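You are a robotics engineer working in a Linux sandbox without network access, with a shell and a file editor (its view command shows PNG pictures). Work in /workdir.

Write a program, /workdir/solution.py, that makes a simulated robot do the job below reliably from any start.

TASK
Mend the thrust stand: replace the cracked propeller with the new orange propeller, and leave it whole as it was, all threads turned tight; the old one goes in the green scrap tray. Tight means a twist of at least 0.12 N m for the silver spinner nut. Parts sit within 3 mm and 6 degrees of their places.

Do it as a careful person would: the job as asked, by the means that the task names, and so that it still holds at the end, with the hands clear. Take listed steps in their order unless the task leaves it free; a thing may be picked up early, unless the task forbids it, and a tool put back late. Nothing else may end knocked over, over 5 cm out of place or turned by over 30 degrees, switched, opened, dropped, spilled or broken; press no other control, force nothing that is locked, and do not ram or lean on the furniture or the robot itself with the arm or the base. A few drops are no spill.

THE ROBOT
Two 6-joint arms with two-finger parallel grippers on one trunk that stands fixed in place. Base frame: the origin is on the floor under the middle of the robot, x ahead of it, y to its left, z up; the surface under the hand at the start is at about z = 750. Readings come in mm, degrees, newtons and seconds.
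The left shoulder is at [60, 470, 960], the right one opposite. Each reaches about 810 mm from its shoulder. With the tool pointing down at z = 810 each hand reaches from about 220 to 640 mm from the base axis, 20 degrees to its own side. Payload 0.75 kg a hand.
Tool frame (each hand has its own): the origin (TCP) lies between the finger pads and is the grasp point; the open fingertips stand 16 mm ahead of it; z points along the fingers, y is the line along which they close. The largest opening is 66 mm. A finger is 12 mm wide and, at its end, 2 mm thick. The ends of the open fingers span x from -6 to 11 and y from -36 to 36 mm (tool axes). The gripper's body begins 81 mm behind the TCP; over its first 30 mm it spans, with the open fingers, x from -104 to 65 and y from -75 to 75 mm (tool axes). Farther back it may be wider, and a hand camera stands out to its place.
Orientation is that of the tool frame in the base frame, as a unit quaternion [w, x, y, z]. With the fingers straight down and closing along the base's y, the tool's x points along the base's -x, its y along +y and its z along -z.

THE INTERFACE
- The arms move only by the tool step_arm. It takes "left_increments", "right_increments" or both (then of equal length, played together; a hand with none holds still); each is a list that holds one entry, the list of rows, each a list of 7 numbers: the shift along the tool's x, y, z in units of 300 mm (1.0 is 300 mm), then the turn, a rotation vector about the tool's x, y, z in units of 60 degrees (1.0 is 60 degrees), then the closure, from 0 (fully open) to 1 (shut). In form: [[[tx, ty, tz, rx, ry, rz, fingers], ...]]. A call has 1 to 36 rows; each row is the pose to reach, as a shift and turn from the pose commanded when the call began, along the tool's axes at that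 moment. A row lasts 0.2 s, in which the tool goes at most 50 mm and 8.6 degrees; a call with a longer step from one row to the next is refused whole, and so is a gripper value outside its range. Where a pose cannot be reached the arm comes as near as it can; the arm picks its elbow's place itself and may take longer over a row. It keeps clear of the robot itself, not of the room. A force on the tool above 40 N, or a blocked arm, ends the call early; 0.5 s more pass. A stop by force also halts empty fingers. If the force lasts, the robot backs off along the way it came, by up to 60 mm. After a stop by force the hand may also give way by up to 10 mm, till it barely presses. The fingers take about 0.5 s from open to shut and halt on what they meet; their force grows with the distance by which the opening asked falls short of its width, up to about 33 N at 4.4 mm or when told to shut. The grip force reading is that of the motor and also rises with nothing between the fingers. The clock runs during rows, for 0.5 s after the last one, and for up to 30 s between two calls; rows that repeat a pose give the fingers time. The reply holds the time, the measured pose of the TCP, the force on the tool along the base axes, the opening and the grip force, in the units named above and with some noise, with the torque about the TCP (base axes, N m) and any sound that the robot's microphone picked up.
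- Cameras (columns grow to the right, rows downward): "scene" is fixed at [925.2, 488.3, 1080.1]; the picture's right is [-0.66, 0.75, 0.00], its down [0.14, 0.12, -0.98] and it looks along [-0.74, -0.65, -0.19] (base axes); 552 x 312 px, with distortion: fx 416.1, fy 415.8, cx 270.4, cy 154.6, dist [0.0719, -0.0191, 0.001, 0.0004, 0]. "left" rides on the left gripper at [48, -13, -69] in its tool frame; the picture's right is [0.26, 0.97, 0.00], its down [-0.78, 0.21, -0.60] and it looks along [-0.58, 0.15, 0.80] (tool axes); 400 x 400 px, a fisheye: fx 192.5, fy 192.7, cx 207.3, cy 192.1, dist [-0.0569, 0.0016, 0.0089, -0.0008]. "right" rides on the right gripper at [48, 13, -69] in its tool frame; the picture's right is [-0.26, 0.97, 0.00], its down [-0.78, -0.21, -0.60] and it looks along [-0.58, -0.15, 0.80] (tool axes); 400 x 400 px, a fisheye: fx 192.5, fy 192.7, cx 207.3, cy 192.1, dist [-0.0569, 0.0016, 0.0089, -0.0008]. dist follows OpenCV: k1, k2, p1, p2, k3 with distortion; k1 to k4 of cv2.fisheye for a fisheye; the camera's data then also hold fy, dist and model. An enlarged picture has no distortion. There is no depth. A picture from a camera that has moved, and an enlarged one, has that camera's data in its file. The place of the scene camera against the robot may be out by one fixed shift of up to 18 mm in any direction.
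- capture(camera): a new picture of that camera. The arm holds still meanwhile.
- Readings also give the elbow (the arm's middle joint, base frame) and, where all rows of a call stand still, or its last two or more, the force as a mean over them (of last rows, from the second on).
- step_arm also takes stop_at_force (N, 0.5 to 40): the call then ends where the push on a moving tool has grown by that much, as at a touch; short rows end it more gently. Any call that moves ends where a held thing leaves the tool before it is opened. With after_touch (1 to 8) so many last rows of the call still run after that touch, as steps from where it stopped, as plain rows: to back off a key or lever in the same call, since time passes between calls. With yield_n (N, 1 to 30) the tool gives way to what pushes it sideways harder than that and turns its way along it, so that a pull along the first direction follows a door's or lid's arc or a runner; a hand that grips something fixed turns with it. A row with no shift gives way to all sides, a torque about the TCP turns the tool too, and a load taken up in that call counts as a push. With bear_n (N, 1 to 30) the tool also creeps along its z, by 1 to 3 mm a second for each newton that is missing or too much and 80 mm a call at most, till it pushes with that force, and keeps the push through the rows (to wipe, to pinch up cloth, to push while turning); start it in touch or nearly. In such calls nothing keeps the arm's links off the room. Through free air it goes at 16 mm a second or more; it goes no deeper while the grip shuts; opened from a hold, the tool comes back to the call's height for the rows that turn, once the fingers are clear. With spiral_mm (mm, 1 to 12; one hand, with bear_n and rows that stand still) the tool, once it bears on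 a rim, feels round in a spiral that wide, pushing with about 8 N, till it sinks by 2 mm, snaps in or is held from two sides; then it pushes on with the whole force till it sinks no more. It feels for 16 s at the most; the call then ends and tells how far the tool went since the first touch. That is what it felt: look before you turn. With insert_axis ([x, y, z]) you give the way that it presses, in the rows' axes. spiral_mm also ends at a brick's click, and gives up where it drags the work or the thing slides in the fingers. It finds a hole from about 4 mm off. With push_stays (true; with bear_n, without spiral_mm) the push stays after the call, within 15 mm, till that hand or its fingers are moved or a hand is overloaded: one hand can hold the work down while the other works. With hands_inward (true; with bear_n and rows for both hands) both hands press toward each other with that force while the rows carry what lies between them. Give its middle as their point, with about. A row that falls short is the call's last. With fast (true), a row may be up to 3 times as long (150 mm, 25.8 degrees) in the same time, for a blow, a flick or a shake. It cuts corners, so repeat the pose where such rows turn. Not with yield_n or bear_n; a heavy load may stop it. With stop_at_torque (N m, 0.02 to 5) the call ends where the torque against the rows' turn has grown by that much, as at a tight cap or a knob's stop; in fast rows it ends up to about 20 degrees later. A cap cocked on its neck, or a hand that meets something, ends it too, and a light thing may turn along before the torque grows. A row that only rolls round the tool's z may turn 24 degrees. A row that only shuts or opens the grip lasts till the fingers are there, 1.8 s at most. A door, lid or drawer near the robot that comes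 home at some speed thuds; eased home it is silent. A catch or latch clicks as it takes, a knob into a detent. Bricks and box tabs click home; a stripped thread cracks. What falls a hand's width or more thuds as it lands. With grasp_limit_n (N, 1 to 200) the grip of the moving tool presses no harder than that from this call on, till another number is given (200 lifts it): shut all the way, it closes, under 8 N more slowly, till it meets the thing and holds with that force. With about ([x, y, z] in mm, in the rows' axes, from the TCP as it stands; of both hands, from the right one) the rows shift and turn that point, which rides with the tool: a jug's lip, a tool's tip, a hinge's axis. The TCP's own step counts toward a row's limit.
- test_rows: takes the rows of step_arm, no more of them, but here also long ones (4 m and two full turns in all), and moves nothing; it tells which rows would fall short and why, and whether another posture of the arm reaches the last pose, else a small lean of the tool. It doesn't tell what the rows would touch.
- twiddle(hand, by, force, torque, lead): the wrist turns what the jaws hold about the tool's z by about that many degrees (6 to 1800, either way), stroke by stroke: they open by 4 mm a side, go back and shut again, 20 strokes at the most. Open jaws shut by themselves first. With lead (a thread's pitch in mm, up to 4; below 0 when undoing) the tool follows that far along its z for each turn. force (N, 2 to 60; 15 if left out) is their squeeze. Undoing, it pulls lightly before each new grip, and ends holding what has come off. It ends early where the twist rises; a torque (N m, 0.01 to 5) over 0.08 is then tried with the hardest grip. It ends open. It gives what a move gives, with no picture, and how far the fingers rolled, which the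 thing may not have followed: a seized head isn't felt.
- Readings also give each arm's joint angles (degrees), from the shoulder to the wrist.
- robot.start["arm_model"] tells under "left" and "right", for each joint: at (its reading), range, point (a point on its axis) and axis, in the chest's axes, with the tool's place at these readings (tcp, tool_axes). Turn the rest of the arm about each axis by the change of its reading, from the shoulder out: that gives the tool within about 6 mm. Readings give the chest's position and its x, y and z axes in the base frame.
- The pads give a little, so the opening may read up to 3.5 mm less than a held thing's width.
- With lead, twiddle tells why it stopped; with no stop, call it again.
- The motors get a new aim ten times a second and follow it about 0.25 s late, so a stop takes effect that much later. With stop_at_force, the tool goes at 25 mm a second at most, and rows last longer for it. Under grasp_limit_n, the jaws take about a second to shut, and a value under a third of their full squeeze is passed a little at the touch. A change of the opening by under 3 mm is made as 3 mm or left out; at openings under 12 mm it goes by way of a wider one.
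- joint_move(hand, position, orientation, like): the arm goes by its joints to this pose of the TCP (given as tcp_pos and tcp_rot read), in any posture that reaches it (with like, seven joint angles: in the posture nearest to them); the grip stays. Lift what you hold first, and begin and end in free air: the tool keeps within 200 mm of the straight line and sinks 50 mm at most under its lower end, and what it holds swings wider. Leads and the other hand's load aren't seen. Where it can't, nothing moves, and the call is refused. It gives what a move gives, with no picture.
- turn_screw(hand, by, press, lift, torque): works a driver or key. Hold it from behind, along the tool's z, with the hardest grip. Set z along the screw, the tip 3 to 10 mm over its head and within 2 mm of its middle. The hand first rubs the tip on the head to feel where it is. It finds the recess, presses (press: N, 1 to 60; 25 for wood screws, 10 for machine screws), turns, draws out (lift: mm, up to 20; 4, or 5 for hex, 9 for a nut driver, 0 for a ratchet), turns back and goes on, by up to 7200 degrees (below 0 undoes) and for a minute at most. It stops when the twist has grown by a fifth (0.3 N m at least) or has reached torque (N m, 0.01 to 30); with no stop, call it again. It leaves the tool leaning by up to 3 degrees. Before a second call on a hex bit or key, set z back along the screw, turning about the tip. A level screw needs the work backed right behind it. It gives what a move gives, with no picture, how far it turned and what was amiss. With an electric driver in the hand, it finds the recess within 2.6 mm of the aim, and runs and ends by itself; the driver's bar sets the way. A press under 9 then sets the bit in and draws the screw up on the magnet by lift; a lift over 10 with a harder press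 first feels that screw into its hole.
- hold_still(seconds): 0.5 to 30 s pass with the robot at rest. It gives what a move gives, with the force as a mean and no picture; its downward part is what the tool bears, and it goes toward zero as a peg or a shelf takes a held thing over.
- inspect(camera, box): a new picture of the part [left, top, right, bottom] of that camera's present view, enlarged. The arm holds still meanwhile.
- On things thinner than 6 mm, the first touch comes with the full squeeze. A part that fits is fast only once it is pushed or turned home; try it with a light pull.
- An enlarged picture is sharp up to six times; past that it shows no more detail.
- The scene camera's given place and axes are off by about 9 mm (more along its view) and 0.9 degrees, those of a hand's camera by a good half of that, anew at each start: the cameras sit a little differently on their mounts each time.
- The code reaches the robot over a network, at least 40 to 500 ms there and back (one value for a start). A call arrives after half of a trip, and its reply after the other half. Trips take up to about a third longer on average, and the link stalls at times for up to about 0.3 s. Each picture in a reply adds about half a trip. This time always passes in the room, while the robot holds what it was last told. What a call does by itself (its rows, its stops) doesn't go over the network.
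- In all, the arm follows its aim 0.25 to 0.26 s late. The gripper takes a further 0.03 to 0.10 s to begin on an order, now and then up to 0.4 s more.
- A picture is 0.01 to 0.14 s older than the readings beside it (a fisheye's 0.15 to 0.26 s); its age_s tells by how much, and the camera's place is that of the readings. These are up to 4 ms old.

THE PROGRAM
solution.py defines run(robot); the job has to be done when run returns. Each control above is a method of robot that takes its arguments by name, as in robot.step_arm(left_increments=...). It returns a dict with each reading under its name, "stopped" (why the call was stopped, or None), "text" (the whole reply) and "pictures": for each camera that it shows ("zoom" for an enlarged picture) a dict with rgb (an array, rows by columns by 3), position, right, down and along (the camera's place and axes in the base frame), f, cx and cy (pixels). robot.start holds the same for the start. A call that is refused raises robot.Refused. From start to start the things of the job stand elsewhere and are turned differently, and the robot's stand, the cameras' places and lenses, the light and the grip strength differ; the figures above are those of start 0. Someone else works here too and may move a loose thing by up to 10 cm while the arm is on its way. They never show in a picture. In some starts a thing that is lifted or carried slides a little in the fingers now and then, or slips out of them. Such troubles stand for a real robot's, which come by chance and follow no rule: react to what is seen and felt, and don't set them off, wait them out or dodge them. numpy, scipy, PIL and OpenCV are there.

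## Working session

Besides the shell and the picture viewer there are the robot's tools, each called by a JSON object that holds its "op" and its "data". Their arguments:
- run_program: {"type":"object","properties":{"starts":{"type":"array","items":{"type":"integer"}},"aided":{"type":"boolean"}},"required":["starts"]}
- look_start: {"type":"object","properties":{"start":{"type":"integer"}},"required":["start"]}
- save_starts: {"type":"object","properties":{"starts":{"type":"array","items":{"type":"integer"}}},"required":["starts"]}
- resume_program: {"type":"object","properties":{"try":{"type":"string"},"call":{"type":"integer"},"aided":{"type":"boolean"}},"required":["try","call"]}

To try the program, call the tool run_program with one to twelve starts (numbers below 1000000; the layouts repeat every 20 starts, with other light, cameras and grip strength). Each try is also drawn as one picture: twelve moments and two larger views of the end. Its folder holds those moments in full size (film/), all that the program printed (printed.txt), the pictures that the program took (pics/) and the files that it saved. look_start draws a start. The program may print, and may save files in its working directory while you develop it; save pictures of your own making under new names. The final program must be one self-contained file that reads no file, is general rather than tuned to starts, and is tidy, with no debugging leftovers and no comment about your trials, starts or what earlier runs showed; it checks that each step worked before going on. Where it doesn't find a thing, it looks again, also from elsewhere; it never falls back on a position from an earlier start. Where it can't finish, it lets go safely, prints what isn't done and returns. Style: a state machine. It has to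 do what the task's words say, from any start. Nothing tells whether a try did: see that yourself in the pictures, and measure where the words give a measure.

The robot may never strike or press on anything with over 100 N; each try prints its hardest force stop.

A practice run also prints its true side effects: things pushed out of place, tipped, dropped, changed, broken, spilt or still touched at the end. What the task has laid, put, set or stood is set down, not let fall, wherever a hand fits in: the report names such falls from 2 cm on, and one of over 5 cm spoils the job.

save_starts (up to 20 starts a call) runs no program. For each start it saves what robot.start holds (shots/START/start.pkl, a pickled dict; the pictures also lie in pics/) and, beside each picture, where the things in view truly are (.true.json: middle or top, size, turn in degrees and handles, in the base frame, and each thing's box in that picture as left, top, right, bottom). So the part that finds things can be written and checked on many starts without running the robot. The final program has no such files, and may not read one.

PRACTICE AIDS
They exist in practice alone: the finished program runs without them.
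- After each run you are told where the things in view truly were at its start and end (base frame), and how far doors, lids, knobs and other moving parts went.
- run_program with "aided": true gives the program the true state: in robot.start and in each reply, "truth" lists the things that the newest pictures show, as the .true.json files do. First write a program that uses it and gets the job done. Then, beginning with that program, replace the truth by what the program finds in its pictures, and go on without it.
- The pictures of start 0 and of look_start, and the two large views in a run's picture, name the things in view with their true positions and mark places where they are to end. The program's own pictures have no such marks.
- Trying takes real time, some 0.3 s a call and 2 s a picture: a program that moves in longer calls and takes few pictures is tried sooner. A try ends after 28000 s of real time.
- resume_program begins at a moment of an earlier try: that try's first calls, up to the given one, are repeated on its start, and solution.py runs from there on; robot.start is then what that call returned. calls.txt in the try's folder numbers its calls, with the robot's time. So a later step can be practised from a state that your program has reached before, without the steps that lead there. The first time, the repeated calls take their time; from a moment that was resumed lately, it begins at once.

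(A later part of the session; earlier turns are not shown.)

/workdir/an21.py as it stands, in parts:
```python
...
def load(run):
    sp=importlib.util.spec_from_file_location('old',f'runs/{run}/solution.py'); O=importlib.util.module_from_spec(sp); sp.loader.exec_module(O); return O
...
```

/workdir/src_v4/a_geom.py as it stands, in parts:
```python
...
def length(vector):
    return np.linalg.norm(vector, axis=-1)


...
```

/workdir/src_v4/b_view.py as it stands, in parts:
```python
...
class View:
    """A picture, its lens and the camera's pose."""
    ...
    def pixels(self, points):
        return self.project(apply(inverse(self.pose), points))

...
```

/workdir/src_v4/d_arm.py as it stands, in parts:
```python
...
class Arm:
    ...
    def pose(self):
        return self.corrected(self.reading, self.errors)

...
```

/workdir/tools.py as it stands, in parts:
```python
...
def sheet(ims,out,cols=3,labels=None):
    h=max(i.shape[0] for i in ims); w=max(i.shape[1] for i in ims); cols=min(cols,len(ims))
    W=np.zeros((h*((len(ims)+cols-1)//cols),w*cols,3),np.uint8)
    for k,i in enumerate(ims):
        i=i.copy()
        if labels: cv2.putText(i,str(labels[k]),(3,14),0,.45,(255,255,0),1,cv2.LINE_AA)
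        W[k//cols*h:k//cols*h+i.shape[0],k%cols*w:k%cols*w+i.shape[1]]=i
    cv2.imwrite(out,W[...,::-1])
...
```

```bash
cd /workdir && for s in 1 4 8; do echo "=== $s"; grep -A2 "^DROP" runs/024_start$s/notes.txt | grep -v "    #" | cut -c1-160; grep "FOUND spinner\|FOUND thrust" runs/024_start$s/notes.txt | head -4| cut -c1-170; sed -n '/===== fit_nut/,$p' runs/024_start$s/notes.txt | grep -v "    #\|settle\|slide\|^see_stand" | head -32 | cut -c1-200; done
```

```text
=== 1
DROP spinner nut [414.53 -81.3  874.05]
    T#138 nut:(402, 24, 763, -98, 82)
!#138 None ['heard: thud'] [431.4, -94.7, 877.2] F [2.6, 1.3, -0.1] open 40.40
--
DROP thrust washer [414.14 -75.56 874.57]
    T#185 washer:(478, 46, 754, -146, 0)
!#185 None ['heard: thud'] [432.1, -91.6, 877.5] F [-0.4, -0.3, -0.4] open 40.00
FOUND spinner nut [ 346.07   14.45  727.6   126.67    1.34 -126.67]
FOUND thrust washer [474.24  48.65 750.    -0.    -0.   -90.  ]
FOUND thrust washer [473.51  48.77 750.    -0.    -0.   -90.  ]
FOUND spinner nut [372.58  30.75 740.86   2.21  89.98  -2.21]
===== fit_nut
match nut [384.07  28.45 750.     0.     0.   -90.  ] 0.48
match nut [387.07  30.45 750.     0.     0.   -90.  ] 0.61
fit_part nut 1 0.51 79 [-0.41  5.56  5.31  0.14  0.06 -0.  ]
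fit_part nut 24 0.68 122 [ 21.04 -14.49   8.2  -87.19  -0.23   0.23]
FOUND spinner nut [372.58  30.75 740.86   2.21  89.98  -2.21]
PLAN spinner nut inf None
PLAN spinner nut inf None
MISHAP fit_nut no hand can move the spinner nut
===== recover
match stand [319.52  36.93 750.     0.     0.     0.  ] 0.69
match stand [319.69  34.13 750.     0.     0.     0.  ] 0.66
===== fit_nut
fit_part nut 1 0.49 76 [18.39  0.98  6.64 -0.09 -0.11 -0.  ]
fit_part nut 24 0.58 104 [16.12 -7.8   9.72 -1.37 -1.02  0.  ]
match nut [398.58  27.75 750.     0.     0.   -90.  ] 0.51
match nut [388.58  28.75 750.     0.     0.   -90.  ] 0.64
fit_part nut 1 0.48 75 [-3.05  7.1   7.   -0.    0.03  0.  ]
fit_part nut 24 0.67 120 [ 22.84 -16.63   7.42 -87.35   0.11  -0.11]
FOUND spinner nut [371.95  29.84 739.06   2.08  89.98  -2.08]
PLAN spinner nut inf None
PLAN spinner nut inf None
MISHAP fit_nut no hand can move the spinner nut
===== recover
match stand [318.9   36.07 750.     0.     0.     0.  ] 0.70
match stand [319.68  34.07 750.     0.     0.     0.  ] 0.66
===== fit_nut
fit_part nut 1 0.48 75 [ 23.69   0.14 -26.82  -0.    -0.21  -0.  ]
fit_part nut 24 0.65 115 [14.2  -6.33  9.62 -1.36 -0.93  0.  ]
FOUND spinner nut [372.77  23.46 747.7    1.01  90.    -1.01]
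PLAN spinner nut inf None
PLAN spinner nut inf None
=== 4
DROP spinner nut [522.57 135.88 869.58]
    T#159 nut:(585, 145, 761, -25, 102)
!#159 None ['heard: thud'] [517.4, 126.5, 869.5] F [0.4, -0.2, -1.0] open 40.60
--
DROP thrust washer [526.83 134.48 879.41]
    T#363 washer:(600, 38, 754, -59, 0)
!#363 None ['heard: thud'] [522.7, 126.5, 879.2] F [-1.4, 1.4, -0.8] open 39.90
FOUND spinner nut [401.18 480.44 679.62   0.     0.   -90.  ]
FOUND thrust washer [601.01  40.34 750.     0.     0.   -90.  ]
FOUND thrust washer [600.5   39.92 750.     0.     0.   -90.  ]
FOUND spinner nut [404.86 475.65 676.87   0.     0.   -90.  ]
===== fit_nut
fit_part nut 1 0.23 34 [ -4.28  13.22 -13.08   0.14  -0.1   -0.  ]
fit_part nut 24 0.38 66 [35.62  5.96  7.61 19.95 -0.11 -0.01]
match nut [396.18 459.44 750.     0.     0.   -90.  ] 0.67
match nut [395.18 458.44 750.     0.     0.   -90.  ] 0.51
fit_part nut 1 0.82 132 [-17.21   9.69 -73.13   0.04   0.2    0.  ]
fit_part nut 24 0.36 62 [ 36.55  10.63 -18.09  16.36  -0.18  -0.02]
FOUND spinner nut [404.86 475.65 676.87   0.     0.   -90.  ]
PLAN spinner nut 57.20 ('left', 0, -90)
!#604 stopped in row 8 (left hand): the force on the tool passed its limit at 41 N (the readings are from after the stop); the commanded pose is now the measured one ['heard: click', 'stops so far: 1,
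MISHAP fit_nut the left arm was stopped: stopped in row 8 (left hand): the force on the tool passed its limit at 41 N (the readings are from after the stop); the commanded pose is now the measured one
===== recover
!#605 None ['stops so far: 1, the hardest at 41 N'] [405.7, 475.1, 808.6] F [-1.7, -0.6, 5.3] open 43.90
!#606 None ['stops so far: 1, the hardest at 41 N'] [410.8, 475.4, 924.0] F [1.2, 0.5, -3.1] open 43.90
!#607 None ['stops so far: 1, the hardest at 41 N'] [300.7, -380.3, 977.7] F [-4.3, -0.6, -2.7] open 32.70
!#608 None ['stops so far: 1, the hardest at 41 N'] [422.2, 25.1, 926.3] F [-7.2, 9.9, -1.3] open 43.90
match stand [417.68  32.52 750.     0.     0.    -3.  ] 0.60
!#612 None ['stops so far: 1, the hardest at 41 N'] [302.7, 371.4, 995.4] F [5.5, -2.3, 0.8] open 43.90
!#613 None ['stops so far: 1, the hardest at 41 N'] [411.5, 8.5, 935.0] F [-7.7, -11.7, -2.4] open 32.70
match stand [422.69  31.76 750.     0.     0.    -3.  ] 0.59
===== fit_nut
!#617 None ['stops so far: 1, the hardest at 41 N'] [305.8, -377.5, 979.1] F [4.8, 2.1, 1.3] open 32.70
!#618 None ['stops so far: 1, the hardest at 41 N'] [433.2, 417.3, 894.1] F [-5.5, 0.4, 0.8] open 43.90
fit_part nut 1 0.85 137 [  0.07   0.26 -61.69   0.23   0.27  -0.  ]
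fit_part nut 24 0.40 70 [42.95 -1.21 -4.08  0.42  0.37  0.  ]
FOUND spinner nut [405.12 475.58 688.31   0.     0.   -90.  ]
PLAN spinner nut 57.47 ('left', 0, -90)
!#620 None ['stops so far: 1, the hardest at 41 N'] [434.0, 417.7, 894.2] F [4.6, -0.8, 0.1] open 43.90
!#621 None ['stops so far: 1, the hardest at 41 N'] [434.3, 418.9, 920.9] F [0.1, 1.1, -3.9] open 43.90
!#622 None ['stops so far: 1, the hardest at 41 N'] [405.0, 472.6, 921.2] F [7.1, -0.5, -0.1] open 43.90
!#623 stopped in row 7 (left hand): the force on the tool passed its limit at 41 N (the readings are from after the stop); the commanded pose is now the measured one ['heard: click', 'stops so far: 2,
MISHAP fit_nut the left arm was stopped: stopped in row 7 (left hand): the force on the tool passed its limit at 41 N (the readings are from after the stop); the commanded pose is now the measured one
=== 8
DROP spinner nut [ 419.9  -130.    878.02]
    T#126 nut:(425, -126, 766, 125, 44)
!#126 None ['heard: thud'] [418.2, -122.8, 877.4] F [0.7, 0.7, -0.7] open 40.30
--
DROP thrust washer [ 421.06 -124.58  880.04]
    T#253 washer:(436, -12, 755, -15, 1) nut:(412, -143, 760, 148, 109)
    T#254 washer:(436, -12, 754, -15, 0)
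FOUND spinner nut [392.   171.76 761.9   76.73  64.15 -76.73]
FOUND thrust washer [431.81 -13.26 750.     0.     0.   -90.  ]
FOUND thrust washer [431.82 -12.62 750.     0.     0.   -90.  ]
FOUND spinner nut [387.35 155.77 761.9  -61.18  74.1   61.18]
===== fit_nut
fit_part nut 1 0.42 65 [ 12.8   -0.5  -23.06   0.09  -0.2    0.  ]
fit_part nut 24 0.60 108 [   5.27    6.49   32.39 -143.85    0.     -0.  ]
match nut [408.   142.76 750.     0.     0.   -90.  ] 0.79
match nut [410.   141.76 750.     0.     0.   -90.  ] 0.43
fit_part nut 1 0.48 75 [  5.42   6.5  -33.72   0.11  -0.03  -0.  ]
fit_part nut 24 0.56 85 [ -19.86    6.33    1.58 -170.66   -0.14    1.09]
match nut [371.    49.76 750.     0.     0.   -90.  ] 0.58
match nut [374.    45.76 750.     0.     0.   -90.  ] 0.33
fit_part nut 1 0.50 78 [ 8.74 -1.72 -2.08  0.07 -0.02 -0.  ]
fit_part nut 24 0.52 92 [-19.03 -17.49  19.68 178.42   0.     0.51]
match nut [437.   160.76 750.     0.     0.   -90.  ] 0.27
match nut [439.   160.76 750.     0.     0.   -90.  ] 0.18
fit_part nut 1 0.41 63 [ 8.33 -5.11 12.64 -0.01 -0.07 -0.  ]
fit_part nut 24 0.44 78 [ -6.83 -13.95   2.19  13.     0.26   0.03]
match nut [381.   165.76 750.     0.     0.   -90.  ] 0.27
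match nut [385.   167.76 750.     0.     0.   -90.  ] 0.18
fit_part nut 1 0.46 71 [ 9.4   3.56 -9.59  0.16 -0.23 -0.  ]
fit_part nut 24 0.63 113 [  10.45    3.45   21.55 -169.09    0.09   -0.71]
FOUND spinner nut [387.35 155.77 761.9  -61.18  74.1   61.18]
PLAN spinner nut inf None
PLAN spinner nut inf None
MISHAP fit_nut no hand can move the spinner nut
===== recover
match stand [321.19 -20.26 750.     0.     0.     0.  ] 0.71
match stand [320.71 -20.01 750.     0.     0.     0.  ] 0.69
===== fit_nut
fit_part nut 1 0.46 70 [  2.93  -0.26 -17.23  -0.06  -0.13  -0.  ]
fit_part nut 24 0.58 103 [12.5  -9.9  -0.69 34.8  -0.35 -0.09]
match nut [408.35 141.77 750.     0.     0.   -90.  ] 0.76
match nut [409.35 142.77 750.     0.     0.   -90.  ] 0.44
fit_part nut 1 0.48 74 [  6.91   6.21 -33.59   0.09  -0.17   0.  ]
```

View /workdir/runs/024_start4/film.png

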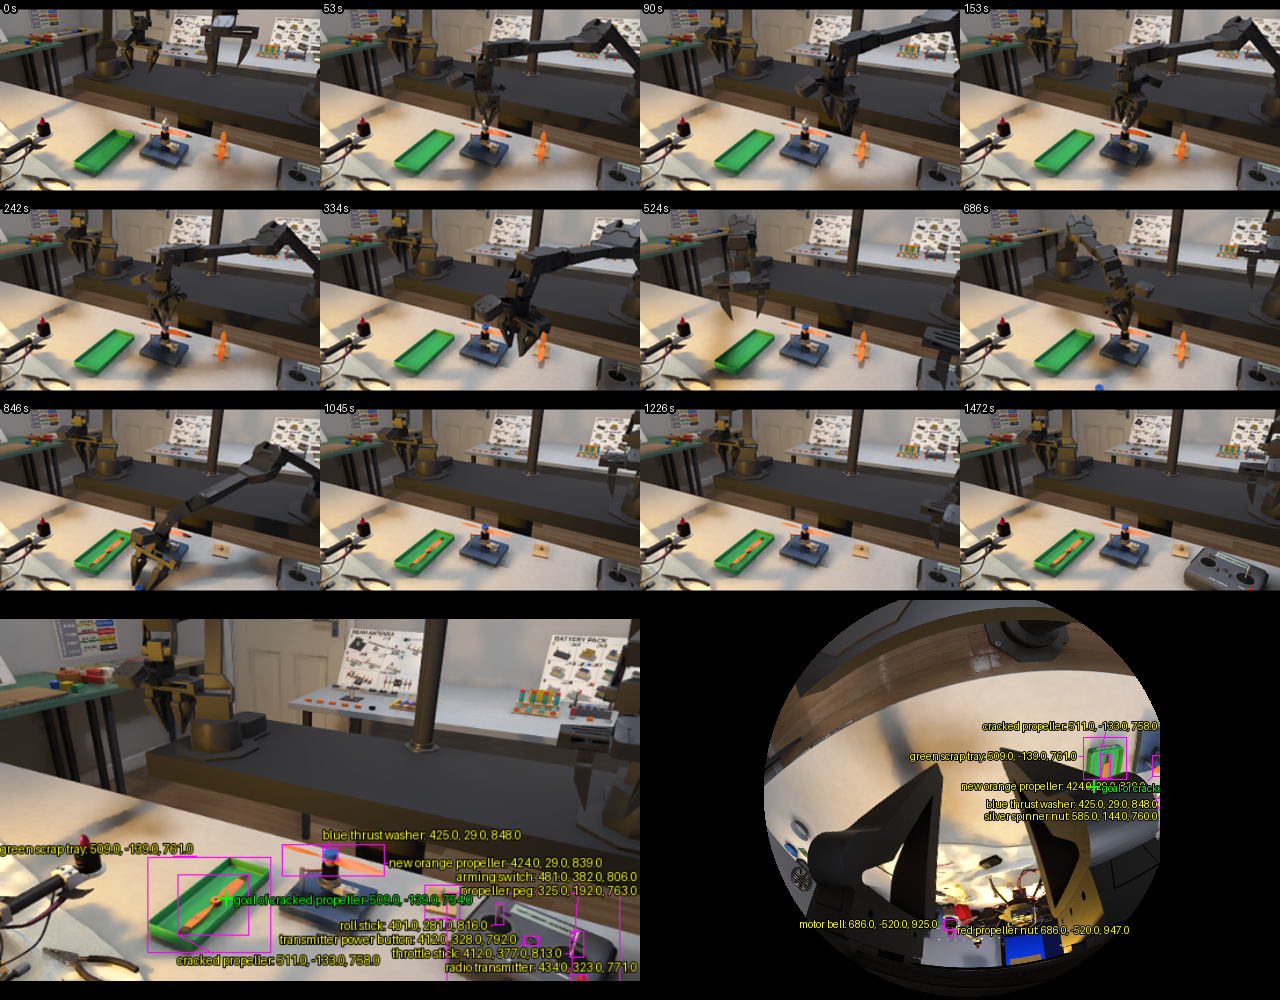

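```bash
cd /workdir && cat src/c_shapes.py src/c2_find.py
```

```text
# ---------------------------------------------------------------- the shapes of the things
# A part's frame lies in the middle of its underside. The stand's lies on the bench under
# the shaft, with the long side of its plate along y. A propeller's blades lie along its x.

BENCH_Z = 750.0
PLATE_HALF, PLATE_TOP = (55.0, 65.0), 19.6
SHAFT_RADIUS, SHAFT_TOP = 2.5, 111.0
SEAT = {"propeller": 85.0, "washer": 94.0, "nut": 103.0}
RADIUS = {"propeller": 9.0, "washer": 11.0, "nut": 11.9}
HEIGHT = {"propeller": 9.0, "washer": 9.0, "nut": 28.0}
WAIST = {"washer": 4.5, "nut": 8.5}
PITCH, THREAD_LENGTH = 0.8, 5.0
BORE_RADIUS = 2.75
COLLAR_RADIUS, KNURL_FOOT, KNURL_TOP = 8.5, 3.0, 14.0
DOME = ((10.5, 14.0), (9.0, 20.0), (5.0, 26.0), (0.9, 28.0))
BLADE_SPAN = 89.0
PEG_SEAT = 18.0
TRUNK_FRONT = 150.0
TRAY_HALF, TRAY_RIM, TRAY_FLOOR = (105.0, 45.0), 22.0, 4.0
TIP_Z, TIP_X, TIP_HALF = 16.0, 2.55, 5.0
BODIES = {"propeller": [(9, 0, 9)], "washer": [(11, 0, 9)],
          "nut": [(11.9, KNURL_FOOT, KNURL_TOP), (10, KNURL_TOP, 19), (8.5, 19, 23), (6, 23, 27)]}


def seated(kind):
    return shift(z=SEAT[kind])


def finger_corners(opening, side, rise):
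    """The corners of a finger's silhouette, up to some mm above its tip."""
    outer = np.array([TIP_X + TIP_HALF, side * (opening / 2 + 1.66), TIP_Z])
    front = np.array([TIP_X + TIP_HALF, side * opening / 2, TIP_Z])
    back = np.array([TIP_X - TIP_HALF, side * opening / 2, TIP_Z])
    return (outer + rise * np.array([0.196, side * 0.436, -1]), outer, front, back,
            back + rise * np.array([-0.341, side * 0.091, -1]))


def fingers_outline(opening):
    edges = []
    for side in (-1, 1):
        outer_end, outer, front, back, back_end = finger_corners(opening, side, 23)
        edges += [line(outer, outer_end, (1, side / 2, 0.5), DARK, 14),
                  line(back, back_end, (-1, -side, 0), DARK, 14),
                  line(back + X / 2, front - X / 2, (0, -side, 0.3), DARK, 8)]
    return np.vstack(edges)


def fingers_screen(mount, opening):
    """Tells which points in the camera's frame have a finger before or just beside them."""
    hulls = []
    for side in (-1, 1):
        corners = apply(inverse(mount), finger_corners(opening, side, 62))
        hulls.append(cv2.convexHull((corners[:, :2] / corners[:, 2:]).astype(np.float32))[:, 0])

    def screen(points):
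        flat = points[:, :2] / np.maximum(points[:, 2:], 1e-3)
        hidden = np.zeros(len(points), bool)
        for hull in hulls:
            inward = unit(np.roll(hull, -1, 0) - hull)[:, ::-1] * (-1, 1)
            hidden |= (((flat[:, None] - hull) * inward).sum(-1) > -0.008).all(1)
        return hidden
    return screen


def behind_part(eye, points, kind, margin=0.0):
    """Which points are hidden by a part; all is in the part's frame."""
    hidden = behind_drums(eye, points, [(r + margin, foot, top) for r, foot, top in BODIES[kind]])
    if kind == "propeller":
        sight = eye - points
        crossing = np.abs(points + sight * (4.5 - points[:, 2:]) / sight[:, 2:])
        width = np.interp(crossing[:, 0], (7, 10, 30, 50, 89, 93), (0, 5, 11, 12, 7, 0))
        hidden |= (crossing[:, 1] < width) & (points[:, 2] < 4)
    return hidden


def part_screen(pose, kind):
    """Tells which points are hidden by a part at this pose; all is in the camera's frame."""
    to_part = inverse(pose)
    return lambda points: behind_part(to_part[:3, 3], apply(to_part, points), kind, 0.8)


def plate_outline(eye, mirrors=0.0):
    return slab(eye, PLATE_HALF, 3.0, PLATE_TOP, 1.6, BLUISH, mirrors)


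def placed(pose, outline):
    """An outline carried into the frame in which its shape has this pose."""
    rotation = pose[:3, :3].T
    return np.c_[apply(pose, outline[:, :3]), outline[:, 3:6] @ rotation, outline[:, 6:9] @ rotation, outline[:, 9:]]


def dome_outline(eye):
    """The silhouette of the nut's dome: it is that of the rings in its profile."""
    rings = np.vstack([circle(radius, z, ANY, 40) for radius, z in DOME])
    sight = turn(Z * heading(eye)) @ turn(Y * lean_of(unit(eye - KNURL_TOP * Z)))
    flat = apply(inverse(sight), rings[:, :3] - eye)
    corners = rings[cv2.convexHull((flat[:, :2] / flat[:, 2:]).astype(np.float32), returnPoints=False)[:, 0], :3]
    sides = np.roll(corners, -1, 0) - corners
    return np.vstack([line(corner, corner + side, corner - KNURL_TOP * Z, ANY, int(length(side) // 1.5) + 1)
                      for corner, side in zip(corners, sides)])


def nut_outline(eye):
    """The knurl's ribs show their crests at its sides, and their mean radius between them."""
    radius = RADIUS["nut"]
    knurl = np.vstack([drum(eye, radius, KNURL_FOOT, KNURL_TOP), arc(eye, radius, KNURL_TOP, True)])
    knurl[:, :2] *= 1 - 0.035 * (unit(knurl[:, :2]) @ unit(eye[:2]))[:, None] ** 2
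    ends = np.vstack([dome_outline(eye), drum(eye, COLLAR_RADIUS, 0, KNURL_FOOT)])
    return np.vstack([knurl[~behind_drums(eye, knurl[:, :3], BODIES["nut"][1:])],
                      ends[~behind_drums(eye, ends[:, :3], BODIES["nut"][:1])]])


def ring_outline(eye, kind="washer"):
    radius, height = RADIUS[kind], HEIGHT[kind]
    face = height if eye[2] > 0 else 0
    return np.vstack([drum(eye, radius, 0, height), arc(eye, radius, face, True), circle(BORE_RADIUS, face, ANY, 16)])


def hub_outline(eye):
    hub = ring_outline(eye, "propeller")
    return hub[(hub[:, 2] == HEIGHT["propeller"]) | (np.abs(hub[:, 1]) > 5)]


OUTLINES = {"nut": nut_outline, "washer": ring_outline, "propeller": hub_outline}
SHARE_NEEDED = {"nut": 0.6, "washer": 0.7, "propeller": 0.7}


def stand_shape(stack):
    """The stand's shape with these parts on its shaft (kind: pose in the stand's frame)."""
    motor = [(18.85, 47.6, 52.1), (13.8, 58.1, 80.5), (8.0, 80.5, 85.0), (SHAFT_RADIUS, 85.0, SHAFT_TOP)]

    def shape(eye):
        edges = [plate_outline(eye, 0.35), arc(eye, 18.85, 52.1, False, np.negative(BLUE)),
                 arc(eye, 18.85, 47.6, True, np.negative(BLUE)), drum(eye, 13.8, 58.1, 80.5, DARK),
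                 drum(eye, 8.0, 81.0, 85.0, np.negative(DARK), 32),
                 flanks(eye, SHAFT_RADIUS, 95.0, SHAFT_TOP - 1), arc(eye, SHAFT_RADIUS, SHAFT_TOP - 1, False, ANY, 16)]
        edges += [placed(pose, OUTLINES[kind](apply(inverse(pose), eye))) for kind, pose in stack.items()
                  if kind != "nut"]
        outline = np.vstack(edges)
        hidden = behind_drums(eye, outline[:, :3], motor)
        for kind, pose in stack.items():
            hidden |= behind_part(apply(inverse(pose), eye), apply(inverse(pose), outline[:, :3]), kind)
        return outline[~hidden]
    return shape


# ---------------------------------------------------------------- finding things from afar
# A picture is laid flat on the level of a thing's top and searched for its plan by colour.
# Colours are logarithms, taken against the colour of the bench.

def orangeness(red, green, blue):
    return ramp(red - green, 0.13, 0.3) * ramp(green - blue, 0.05, 0.25)


def greenness(red, green, blue):
    return ramp(green - np.maximum(red, blue), 0.12, 0.3)


def slatiness(red, green, blue):
    return ramp(blue - red, 0.2, 0.36) * ramp(blue - green, 0.1, 0.2)


def blueness(red, green, blue):
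    return ramp(blue - red, 0.25, 1.1)


def roughness(red, green, blue):
    """Fine detail that runs every way, as on the nut but not at a shadow's edge."""
    fine = cv2.GaussianBlur(green, (0, 0), 0.8) - cv2.GaussianBlur(green, (0, 0), 2.0)
    slopes = np.gradient(fine)
    xx, xy, yy = (cv2.GaussianBlur(slopes[i] * slopes[j], (0, 0), 2.5) for i, j in ((0, 0), (0, 1), (1, 1)))
    weakest = np.sqrt(np.maximum(xx + yy - np.hypot(xx - yy, 2 * xy), 0) / 2)
    return ramp(weakest / np.median(weakest[weakest > 0]), 2, 6)


def box_plan(half):
    return lambda x, y: np.maximum(np.abs(x) - half[0], np.abs(y) - half[1])


def disc_plan(radius):
    return lambda x, y: np.hypot(x, y) - radius


def blades_plan(x, y):
    return np.maximum(np.abs(y) - np.interp(np.abs(x), (0, 14, 45, 89), (9, 5, 9, 4)), np.abs(x) - BLADE_SPAN)


def level_point(point):
    """The point on the bench under this one."""
    return np.array([point[0], point[1], BENCH_Z])


def square(radius, step):
    """The points of a level square, as rows by columns by 3."""
    steps = np.arange(-(radius // step), radius // step + 1) * step
    return np.stack(np.broadcast_arrays(steps[:, None], steps, 0.0), -1)


def lay_flat(view, points):
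    """The picture's colours at a square of points, and which of the points it shows."""
    local = apply(inverse(view.pose), points)
    colours = view.sample(cv2.GaussianBlur(view.rgb, (0, 0), 0.7), view.project(local))
    seen = view.shows(local.reshape(-1, 3)).reshape(points.shape[:2]) & (local[..., 2] > 0.42 * length(local))
    return np.moveaxis(np.log(colours + 8), -1, 0), seen


def coloured(view, points, colour):
    """How much each of a square of points has a colour, and which of the points the picture shows."""
    bench, seen = lay_flat(view, level_point(view.pose[:3, 3] + 50 * view.pose[:3, 2]) + square(200, 8.0))
    bench = bench[:, seen]
    white = np.median(bench[:, bench.sum(0) >= np.median(bench.sum(0))], axis=1)
    colours, seen = lay_flat(view, points)
    return (colour(*(colours - white[:, None, None])) * seen).astype(np.float32), seen


# For each kind of thing: its colour, its plan (how far a point lies outside it), its radius,
# the height at which that plan lies, and the score from which a match counts.
Look = namedtuple("Look", "colour plan size height needed")
LOOKS = {"stand": Look(slatiness, box_plan(PLATE_HALF), 85, PLATE_TOP, 0.15),
         "tray": Look(greenness, box_plan(TRAY_HALF), 115, TRAY_RIM - 2, 0.3),
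         "propeller": Look(orangeness, blades_plan, BLADE_SPAN, 4.5, 0.25),
         "washer": Look(blueness, disc_plan(11), 11, 7, 0.1),
         "nut": Look(roughness, disc_plan(12), 12, 12, 0.15)}


def match(view, kind, middle, radius, shunned=(), far=np.inf):
    """The level pose, within radius of middle, in which a thing best fits the picture, if it does.

    shunned lists look-alikes, as (place, distance to keep from it). The search ends at x = far.
    """
    colour, plan, size, height, needed = LOOKS[kind]
    step, band = (3.0, 14.0) if size > 20 else (1.0, 6.0)
    points = middle + square(radius + size, step)
    image = coloured(view, points + height * Z, colour)[0]
    allowed = (length(points - middle) <= radius) & (points[..., 0] < far)
    for place, distance in shunned:
        allowed &= length(points[..., :2] - place[:2]) > distance
    best = (None, needed)
    for yaw in np.arange(-90, 90, 3 if size > 20 else 180):
        outside = plan(*np.moveaxis(apply(turn(Z * -yaw), square(size + band, step)), -1, 0)[:2])
        inner, outer = ramp(-outside, -step / 2, step / 2), (outside > step / 2) & (outside < band)
        kernel = (inner / inner.sum() - outer / outer.sum()).astype(np.float32)
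        scores = cv2.filter2D(image, -1, kernel, borderType=cv2.BORDER_CONSTANT) * allowed
        if scores.max() > best[1]:
            best = (shift(*points.reshape(-1, 3)[scores.argmax()]) @ turn(Z * yaw), scores.max())
    note("match", kind, None if best[0] is None else untwist(best[0]), best[1])
    return best[0]


def along_blades(view, pose):
    """A propeller's pose, turned about its hub onto the blades in the picture."""
    points = square(BLADE_SPAN, 1.0)
    x, y = points[..., 0], points[..., 1]
    for _ in range(3):
        orange, seen = coloured(view, apply(pose, points + 4.5 * Z), orangeness)
        weights = orange * (seen[:, ::-1] & (np.abs(x) > 25) & (np.abs(y) < 0.2 * np.abs(x) + 12))
        pose = pose @ turn(Z * np.degrees((weights * x * y).sum() / max((weights * x * x).sum(), 1e5)))
    return pose


def clutter(view, point, radius=30):
    """The sharpest change of colour, per mm, on the bench round a point."""
    colours, seen = lay_flat(view, point + square(radius, 1.0))
    slopes = length(np.stack(np.gradient(colours, axis=(1, 2)), -1)).max(0)
    seen = cv2.erode(seen.astype(np.uint8), np.ones((7, 7), np.uint8)) > 0
    return np.percentile(slopes[seen], 99) if seen.mean() > 0.3 else 0.0
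```

```bash
cd /workdir && cat src/b_view.py; cat tools.py; cat keep.py; sed -n 1,115p src/a_geom.py
```

```text
# ---------------------------------------------------------------- pictures

class View:
    """A picture, its lens and the camera's pose."""

    def __init__(self, picture):
        self.rgb = np.asarray(picture["rgb"], np.float32)
        self.size = np.array(self.rgb.shape[1::-1])
        self.focal = np.array([picture["f"], picture.get("fy", picture["f"])])
        self.centre = np.array([picture["cx"], picture["cy"]])
        self.lens = picture.get("model")
        self.dist = np.array(picture.get("dist", np.zeros(5)), float)
        self.pose = from_axes([picture[k] for k in ("right", "down", "along")], picture["position"])
        self.screens = []
        self.blurred = {}

    def project(self, points):
        """The pixels of points that are given in the camera's frame."""
        points = np.asarray(points, float)
        flat, depth, k = points[..., :2], points[..., 2], self.dist
        if self.lens == "fisheye":
            angle = np.arctan2(length(flat), depth)
            flat = unit(flat) * (angle * np.polyval([*k[::-1], 1], angle ** 2))[..., None]
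        else:
            flat = flat / np.maximum(depth, 1e-3)[..., None]
            r2 = np.minimum(length(flat) ** 2, 2)
            flat = flat * np.polyval([k[4], k[1], k[0], 1], r2)[..., None]
        return self.centre + self.focal * flat

    def pixels(self, points):
        return self.project(apply(inverse(self.pose), points))

    def rays(self, pixels):
        """The directions in which these pixels look, in the camera's frame."""
        pixels = np.asarray(pixels, float).reshape(-1, 1, 2)
        flat = (pixels - self.centre) / self.focal
        if self.lens == "fisheye":
            angles = np.linspace(0, 1.5, 200)
            angle = np.interp(length(flat), angles * np.polyval([*self.dist[::-1], 1], angles ** 2), angles)
            return np.c_[unit(flat[:, 0]) * np.sin(angle), np.cos(angle)]
        flat = cv2.undistortPoints(flat, np.eye(3), self.dist)
        return unit(np.c_[flat[:, 0], np.ones(len(flat))])

    def on_level(self, pixels, z):
        """Where the pixels' rays meet the level z."""
        rays = self.rays(pixels) @ self.pose[:3, :3].T
        return self.pose[:3, 3] + rays * ((z - self.pose[2, 3]) / np.minimum(rays[:, 2:], -1e-3))

    def shows(self, points):
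        """Which points (camera's frame) lie in the picture and behind no screen."""
        pixels = self.project(points)
        seen = (pixels > 2).all(-1) & (pixels < self.size - 3).all(-1) & (points[..., 2] > 0.25 * length(points))
        for screen in self.screens:
            seen &= ~screen(points)
        return seen

    def slopes(self, blur):
        """How the colours' logarithms change over blur pixels, to the right and downward."""
        if blur not in self.blurred:
            smooth = cv2.GaussianBlur(np.log(self.rgb + 25), (0, 0), 0.8 * blur)
            self.blurred[blur] = [cv2.Sobel(smooth, -1, *order) * blur / 8 for order in ((1, 0), (0, 1))]
        return self.blurred[blur]

    def sample(self, image, pixels):
        maps = np.moveaxis(np.clip(pixels, -1e4, 1e4), -1, 0).astype(np.float32, order="C")
        return cv2.remap(image, maps[0], maps[1], cv2.INTER_LINEAR, borderMode=cv2.BORDER_REPLICATE)


# ---------------------------------------------------------------- fitting shapes to edges
# An outline is an array with a row for each point on a shape's edges: the point,
# the edge's direction, the outward direction, and a tint: the mix of red, green
# and blue that rises outward across the edge (all zero if it may go either way).

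ANY = (0, 0, 0)
DARK = (0.58, 0.58, 0.58)
BLUISH = (0.95, 0.2, -0.25)
BLUE = (0.8, 0, -0.6)


def edge(points, along, outward, tint=ANY):
    return np.hstack(np.broadcast_arrays(points, unit(along), unit(outward), np.array(tint, float)))


def line(start, end, outward, tint, count):
    start, end = np.array(start, float), np.array(end, float)
    return edge(np.linspace(start, end, count + 2)[1:-1], end - start, outward, tint)


def circle(radius, z, tint=ANY, count=48):
    angles = np.linspace(0, 2 * np.pi, count, endpoint=False)
    outward = np.c_[np.cos(angles), np.sin(angles), 0 * angles]
    return edge(radius * outward + z * Z, np.cross(Z, outward), outward, tint)


def arc(eye, radius, z, near, tint=ANY, count=48):
    """The part of an upright cylinder's rim that faces the eye, or the rest of it."""
    rim = circle(radius, z, tint, count)
    return rim[(rim[:, 6:9] @ eye > radius) == near]


def flanks(eye, radius, foot, top, tint=ANY):
    """The two straight sides of an upright cylinder's silhouette."""
    away = length(eye[:2])
    if away <= radius * 1.05:
        return np.zeros((0, 12))
    sides = [turn(Z * (heading(eye) + sign * np.degrees(np.arccos(radius / away))))[:3, 0] for sign in (-1, 1)]
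    return np.vstack([line(radius * s + foot * Z, radius * s + top * Z, s, tint, int(top - foot) // 3 + 1)
                      for s in sides])


def drum(eye, radius, foot, top, tint=ANY, count=48):
    """The silhouette of an upright cylinder."""
    return np.vstack([arc(eye, radius, top, eye[2] < top, tint, count), flanks(eye, radius, foot, top, tint),
                      arc(eye, radius, foot, eye[2] > foot, tint, count)])


def slab(eye, half, foot, top, rounding, tint, mirrors):
    """The level edges in the silhouette of a box with rounded edges, seen from above.

    A side face that is seen at a grazing angle mirrors the bench, so its edge is left out.
    """
    edges = []
    for out, along, reach, span in ((X, Y, half[0], half[1]), (Y, X, half[1], half[0])):
        for sign in (-1, 1):
            grazing = (sign * out @ eye - reach) / (eye[2] - top)
            below = grazing > 0.015
            if below and grazing < mirrors:
                continue
            middle = sign * out * (reach - rounding) + Z * (foot + rounding if below else top - rounding)
            normal = unit(np.cross(along, middle - eye))
            normal *= np.sign(sign * normal @ out)
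            ends = [middle + rounding * normal + end * (span - rounding) * along for end in (-1, 1)]
            edges.append(line(*ends, normal, tint, 24))
    return np.vstack(edges)


def behind_drums(eye, points, drums):
    """Which points are hidden by upright cylinders (radius, foot, top) on the z axis."""
    sight = eye - points
    closest = -(points[:, :2] * sight[:, :2]).sum(1) / np.maximum(length(sight[:, :2]) ** 2, 1e-9)
    hidden = np.zeros(len(points), bool)
    for radius, foot, top in drums:
        low, high = np.sort([np.clip((z - points[:, 2]) / sight[:, 2], 0, 1) for z in (foot, top)], axis=0)
        nearest = points[:, :2] + np.clip(closest, low, high)[:, None] * sight[:, :2]
        hidden |= (high > low + 1e-6) & (length(nearest) < radius - 0.15)
    return hidden


def edge_pixels(view, pose, outline):
    """The pixels of an outline, and its tangents and outward normals in the picture."""
    pixels, ahead, outside = (view.project(apply(pose, outline[:, :3] + step))
                              for step in (0, 0.2 * outline[:, 3:6], 0.2 * outline[:, 6:9]))
    tangents = unit(ahead - pixels)
    normals = tangents[:, ::-1] * (1, -1)
    return pixels, tangents, normals * np.sign(((outside - pixels) * normals).sum(1))[:, None]


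def contrast(slopes, tints):
    """How strongly colour slopes (points x samples x 3) look like the expected edges."""
    signed = np.einsum("psc,pc->ps", slopes, tints)
    return np.where(tints.any(1)[:, None], signed, length(slopes))


def find_edges(view, pose, outline, reach):
    """The picture's edges within reach pixels of an outline: places, normals and weights."""
    pixels, tangents, normals = edge_pixels(view, pose, outline)
    offsets = np.arange(-reach - 2.5, reach + 2.6, 0.5)
    across = pixels[:, None] + offsets[:, None] * normals[:, None]
    colours = sum(view.sample(view.rgb, across + k * tangents[:, None]) for k in (-1, 0, 1)) / 3
    strength = contrast(colours[:, 4:] - colours[:, :-4] + colours[:, 3:-1] - colours[:, 1:-3], outline[:, 9:])
    before, middle, after, offsets = strength[:, :-2], strength[:, 1:-1], strength[:, 2:], offsets[3:-3]
    peaks = np.where((middle >= before) & (middle > after) & (middle > 8), middle, 0)
    best = np.arange(len(pixels)), np.argmax(peaks * np.exp(-(offsets / reach) ** 2), axis=1)
    bend = np.minimum(before[best] - 2 * middle[best] + after[best], -1e-6)
    offset = offsets[best[1]] + np.clip(0.25 * (before[best] - after[best]) / bend, -0.5, 0.5)
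    return pixels + offset[:, None] * normals, normals, np.minimum(peaks[best] / 35, 1)


def visible_outline(view, pose, shape):
    outline = shape(inverse(pose)[:3, 3])
    return outline[view.shows(apply(pose, outline[:, :3]))] if len(outline) else outline


def fit(view, pose, shape, leeway, reaches=(6, 4, 3, 2, 2), expected=None):
    """Refine a shape's pose in the camera's frame.

    shape(eye) gives the outline as seen from a place in the shape's frame. leeway is
    how far the pose may well lie from the expected one, along and about its own axes.
    Gives the pose, and the share and the number of the outline's points that lie on an edge.
    """
    expected = pose if expected is None else expected
    state = untwist(inverse(expected) @ pose)
    on_edge = np.zeros(1, bool)
    for reach in reaches:
        outline = visible_outline(view, expected @ twist(state), shape)
        if len(outline) < 8:
            return pose, 0.0, 0
        found, normals, weights = find_edges(view, expected @ twist(state), outline, reach)
        stiffness = (0.25 * reach / np.asarray(leeway, float)) ** 2

        def misses(six):
            return ((view.project(apply(expected @ twist(six), outline[:, :3])) - found) * normals).sum(1)

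        miss, slope = jacobian(misses, state)
        for _ in range(5):
            trust = weights / (1 + (miss / (0.3 * reach)) ** 2) ** 2
            step = -np.linalg.solve(slope.T @ (slope * trust[:, None]) + np.diag(stiffness),
                                    slope.T @ (trust * miss) + stiffness * state)
            state, miss = state + step, miss + slope @ step
        on_edge = (np.abs(miss) < 1) & (weights > 0)
    return expected @ twist(state), on_edge.mean(), int(on_edge.sum())


def edge_scores(view, outline, pixels, normals, blur):
    """How well an outline lies on edges at each of several placings (points x placings x 2)."""
    across = sum(view.sample(slope, pixels) * normals[:, k, None, None] for k, slope in enumerate(view.slopes(blur)))
    return np.clip(contrast(across, outline[:, 9:]), -0.03, 0.12).mean(0)


def search(view, poses, shape, radius, step, count=1):
    """The best few of several poses (camera's frame), each slid over the picture by up to radius pixels."""
    slides, placings = grid(radius, step), []
    for pose in poses:
        outline = visible_outline(view, pose, shape)
        if len(outline) >= 8:
            pixels, _, normals = edge_pixels(view, pose, outline)
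            scores = edge_scores(view, outline, pixels[:, None] + slides, normals, step)
            placings.append((scores.max(), pose, apply(pose, outline[:, :3]), pixels + slides[scores.argmax()]))
    best = sorted(placings, key=lambda placing: -placing[0])[:count]
    return [shift(*least_squares(lambda s: (view.project(points + s) - pixels).ravel(), np.zeros(3)).x) @ pose
            for _, pose, points, pixels in best] or poses[:count]


def pick(view, pose, changes, shape, blur):
    """The best of several small changes to a pose, given in the shape's frame."""
    outline = visible_outline(view, pose, shape)
    if len(outline) < 8:
        return pose
    pixels = view.project(np.stack([apply(pose @ change, outline[:, :3]) for change in changes], 1))
    return pose @ changes[edge_scores(view, outline, pixels, edge_pixels(view, pose, outline)[2], blur).argmax()]

import pickle, numpy as np, cv2, importlib, sys, glob
import solution as S
from solution import *
np.set_printoptions(precision=2,suppress=True,linewidth=220)
class End(Exception): pass
class Replay:
    class Refused(Exception): pass
    def __init__(s,run,upto=None):
        s.start,s.calls=pickle.load(open(f'runs/{run}/log.pkl','rb')); s.i=0; s.upto=upto
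    def __getattr__(s,n):
        def f(**k):
            if s.i>=len(s.calls) or (s.upto and s.i>=s.upto): raise End()
            m,kk,rep=s.calls[s.i]
            if m!=n: raise End(f'diverged at {s.i+1}: {n} for {m}')
            s.i+=1
            if isinstance(rep,tuple): raise s.Refused(rep[1])
            return rep
        return f
def overlay(view,pose,shape,sc=2,col=(0,255,0),im=None,edges=True):
    if im is None: im=cv2.resize(view.rgb.astype(np.uint8),None,fx=sc,fy=sc,interpolation=cv2.INTER_CUBIC)
    o=visible_outline(view,pose,shape)
    if len(o)==0: return im
    u=view.project(apply(pose,o[:,:3])); q,n,w=find_edges(view,pose,o,2); ok=(length(q-u)<1)&(w>0)
    for p,k in zip(u,ok): cv2.circle(im,tuple(int(round(a*16)) for a in (p+.5)*sc-.5),20,col if k or not edges else (255,0,0),-1,cv2.LINE_AA,4)
    return im
def sheet(ims,out,cols=3,labels=None):
    h=max(i.shape[0] for i in ims); w=max(i.shape[1] for i in ims); cols=min(cols,len(ims))
    W=np.zeros((h*((len(ims)+cols-1)//cols),w*cols,3),np.uint8)
    for k,i in enumerate(ims):
        i=i.copy()
        if labels: cv2.putText(i,str(labels[k]),(3,14),0,.45,(255,255,0),1,cv2.LINE_AA)
        W[k//cols*h:k//cols*h+i.shape[0],k%cols*w:k%cols*w+i.shape[1]]=i
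    cv2.imwrite(out,W[...,::-1])
FITS=[]
def record_fits():
    f0=S.fit
    def f(view,pose,shape,*a,**k):
        r=f0(view,pose,shape,*a,**k); FITS.append((view,pose,shape,r,CUR[0].i if CUR else 0,list(view.screens))); return r
    S.fit=f
CUR=[]
def replay(run,upto=None):
    r=Replay(run,upto); CUR[:]=[r]; S._OUT.clear()
    try: S._main(S._Rec(r))
    except End as e: S._OUT.append(str(e))
    return r
def _screen(c):
    if 'hulls' in c:
        def screen(points):
            flat = points[:, :2] / np.maximum(points[:, 2:], 1e-3); hidden = np.zeros(len(points), bool)
            for hull in c['hulls']:
                inward = unit(np.roll(hull, -1, 0) - hull)[:, ::-1] * (-1, 1)
                hidden |= (((flat[:, None] - hull) * inward).sum(-1) > -0.008).all(1)
            return hidden
        return screen
    return part_screen(inverse(c['to_part']),c['kind'])
def kept(pattern='*'):
    out=[]
    for f in sorted(glob.glob(f'tmp/keep_{pattern}.pkl')):
        for o in pickle.load(open(f,'rb')):
            v=o['view']; v.screens=[_screen(c) for c in o['screens']]; v.blurred={}; v.grain=np.median(length(np.diff(cv2.blur(v.rgb, (2, 3))[::4, ::2], axis=1))); out.append(o)
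    return out
# collect the inputs of fit_part from replays
from tools import *
import sys
for run in sys.argv[1:]:
    S._KEPT.clear(); r=replay(run); out=[]
    for at,(view,kind,poses,radius,tilt),scr in S._KEPT:
        call=[l for l in S._OUT[:at] if l.startswith('    #')][-1].split()[0][1:]
        out.append(dict(run=run,call=int(call),view=view,kind=kind,poses=poses,radius=radius,tilt=tilt,screens=scr,line=S._OUT[at]))
    for o in out:
        sc=[]
        for f in o['screens']:
            c=dict(zip(f.__code__.co_freevars,[x.cell_contents for x in f.__closure__])); sc.append(c)
        o['screens']=sc
    for o in out: o['view'].screens=[]
    pickle.dump(out,open(f'tmp/keep_{run}.pkl','wb')); print(run,len(out),S._OUT[-1][:60])
"""Mend the thrust stand: swap the cracked propeller for the new one.

Lengths are in mm and angles in degrees. Poses are 4 x 4 matrices. The arms'
readings are off by some millimetres and degrees, so each arm corrects them from
what its hand camera sees: first its own fingers, then the stand, whose shape is
fitted to the edges in the picture. The job itself is the state machine in Job.
"""
from collections import namedtuple
from contextlib import suppress

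import cv2
import numpy as np
from scipy.optimize import least_squares
from scipy.spatial.transform import Rotation

X, Y, Z = np.eye(3)


class Mishap(Exception):
    """A step did not work. It may if it is begun again, or if the job goes back to the state named in retry."""

    def __init__(self, what, retry=None):
        super().__init__(what)
        self.retry = retry


# ---------------------------------------------------------------- geometry

def frame(rotation=None, position=(0, 0, 0)):
    pose = np.eye(4)
    pose[:3, 3] = position
    if rotation is not None:
        pose[:3, :3] = rotation
    return pose


def shift(x=0.0, y=0.0, z=0.0):
    return frame(None, (x, y, z))


def turn(vector):
    """The pose that turns by a rotation vector."""
    return frame(Rotation.from_rotvec(vector, degrees=True).as_matrix())


def twist(six):
    """The pose made of a shift and a rotation vector."""
    return shift(*six[:3]) @ turn(six[3:])


def turn_of(pose):
    return Rotation.from_matrix(pose[:3, :3]).as_rotvec(degrees=True)


def untwist(pose):
    return np.r_[pose[:3, 3], turn_of(pose)]


def inverse(pose):
    return frame(pose[:3, :3].T, -pose[:3, :3].T @ pose[:3, 3])


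def apply(pose, points):
    return np.asarray(points, float) @ pose[:3, :3].T + pose[:3, 3]


def difference(goal, pose):
    """The shift and the turn from pose to goal, along their common axes."""
    return np.r_[goal[:3, 3] - pose[:3, 3], turn_of(goal @ inverse(pose))]


def displaced(pose, six):
    """The pose shifted, and turned about its own origin, along the outer axes."""
    return frame(turn(six[3:])[:3, :3] @ pose[:3, :3], pose[:3, 3] + six[:3])


def length(vector):
    return np.linalg.norm(vector, axis=-1)


def unit(vector):
    vector = np.asarray(vector, float)
    return vector / np.maximum(length(vector), 1e-9)[..., None]


def heading(vector):
    return np.degrees(np.arctan2(vector[1], vector[0]))


def wrapped(angle, period=360.0):
    return (angle + period / 2) % period - period / 2


def lean_of(axis):
    """How far an axis leans from the vertical."""
    return np.degrees(np.arccos(np.clip(axis[2], -1, 1)))


def from_axes(columns, position):
    return frame(Rotation.from_matrix(np.array(columns, float).T).as_matrix(), position)


def grid(radius, step):
    steps = np.arange(-(radius // step), radius // step + 1) * step
    return np.stack(np.meshgrid(steps, steps), -1).reshape(-1, 2)


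def ramp(value, low, high):
    return np.clip((value - low) / (high - low), 0, 1)


def jacobian(function, at, step=1e-2):
    value = function(at)
    return value, np.array([(function(at + step * e) - value) / step for e in np.eye(len(at))]).T
```

```bash
cd /workdir && grep -h "nut:(" runs/024_start{1,4,8}/notes.txt | tail -40 | cut -c1-120; cat > an28.py <<'EOF'
from tools import *
ims=[];lab=[]
for run in ['024_start1','024_start4','024_start8']:
    st,calls=pickle.load(open(f'runs/{run}/log.pkl','rb')); n=0; last=None
    for i,(m,k,rep) in enumerate(calls):
        if isinstance(rep,tuple) or m not in('capture',): continue
        t=[t for t in rep.get('truth') or [] if t['name']=='silver spinner nut']
        if not t or t[0]['centre'][2]>800: continue
        p=list(rep['pictures'].values())[0]; v=View(p); u=v.pixels(np.array([t[0]['centre']]))[0]
        if last is None: print(t[0]); last=1
        d=length(np.array(t[0]['centre'])-v.pose[:3,3])
        if u.min()<35 or u.max()>365 or d>330: continue
        u=u.astype(int); n+=1
        if n%2 or n>16: continue
        ims.append(cv2.resize(p['rgb'][u[1]-35:u[1]+35,u[0]-35:u[0]+35],None,fx=3,fy=3,interpolation=cv2.INTER_CUBIC)); lab.append(f'{run[-1]} #{i+1} d{d:.0f}')
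sheet(ims,'tmp/o.png',6,lab)
EOF
python3 an28.py
```

```text
    T#103 nut:(425, 30, 870, 119, 0)
    T#107 nut:(425, 30, 870, 121, 0)
    T#108 nut:(425, 30, 871, 93, 0)
    T#117 nut:(425, 30, 871, 92, 0)
    T#118 nut:(425, 30, 872, 50, 0)
    T#125 washer:(424, 30, 848, -90, 0) nut:(425, 30, 872, 17, 2) old:(424, 30, 839, -90, 0) stand:(424, 30, 806, -90, 0
    T#126 nut:(425, 30, 872, 17, 0)
    T#131 nut:(425, 30, 872, 17, 1)
    T#132 nut:(423, 31, 874, 141, 2)
    T#133 nut:(424, 29, 872, -171, 0)
    T#152 nut:(425, 29, 875, -171, 0)
    T#154 nut:(426, 28, 882, -171, 1)
    T#155 nut:(426, 28, 881, -171, 1)
    T#156 nut:(426, 29, 911, -171, 1)
    T#157 nut:(521, 141, 912, -170, 0)
    T#158 nut:(524, 129, 865, -128, 48)
    T#159 nut:(585, 145, 761, -25, 102)
    T#160 nut:(585, 144, 760, -28, 109)
    T#0 new:(414, 138, 772, -10, 0) washer:(325, -20, 848, -90, 0) nut:(325, -20, 867, -90, 0) old:(325, -20, 839, -90, 
    T#59 nut:(325, -20, 868, -115, 0)
    T#66 nut:(325, -20, 869, -157, 0)
    T#73 nut:(325, -20, 869, 170, 0)
    T#79 nut:(325, -20, 870, 140, 0)
    T#85 nut:(325, -20, 871, 111, 0)
    T#90 nut:(325, -20, 872, 70, 0)
    T#96 nut:(325, -20, 872, 37, 1)
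    T#97 nut:(325, -20, 872, 37, 0)
    T#106 nut:(325, -20, 872, 39, 0)
    T#107 nut:(324, -21, 874, 164, 2)
    T#108 nut:(325, -20, 872, 166, 0)
    T#116 washer:(326, -20, 848, -90, 0) nut:(325, -20, 872, 155, 1) old:(326, -20, 839, -90, 0)
    T#118 nut:(325, -20, 875, 155, 1)
    T#119 nut:(325, -21, 877, 155, 1)
    T#120 nut:(324, -21, 879, 155, 1)
    T#121 nut:(324, -21, 882, 155, 1)
    T#123 nut:(324, -22, 909, 155, 1)
    T#124 nut:(422, -134, 910, 155, 1)
    T#125 nut:(424, -126, 873, 125, 45)
    T#126 nut:(425, -126, 766, 125, 44)
    T#253 washer:(436, -12, 755, -15, 1) nut:(412, -143, 760, 148, 109)
{'name': 'silver spinner nut', 'centre': [402.0, 26.0, 761.0], 'size': [24.0, 24.0, 28.0], 'yaw': -84.0, 'tilt': 90, 'foot_top_z': [745.0, 777.0]}
{'name': 'silver spinner nut', 'centre': [585.0, 144.0, 760.0], 'size': [24.0, 24.0, 28.0], 'yaw': -28.0, 'tilt': 109, 'foot_top_z': [741.0, 780.0]}
{'name': 'silver spinner nut', 'centre': [425.0, -126.0, 766.0], 'size': [24.0, 24.0, 28.0], 'yaw': 125.0, 'tilt': 44, 'foot_top_z': [745.0, 787.0]}
```

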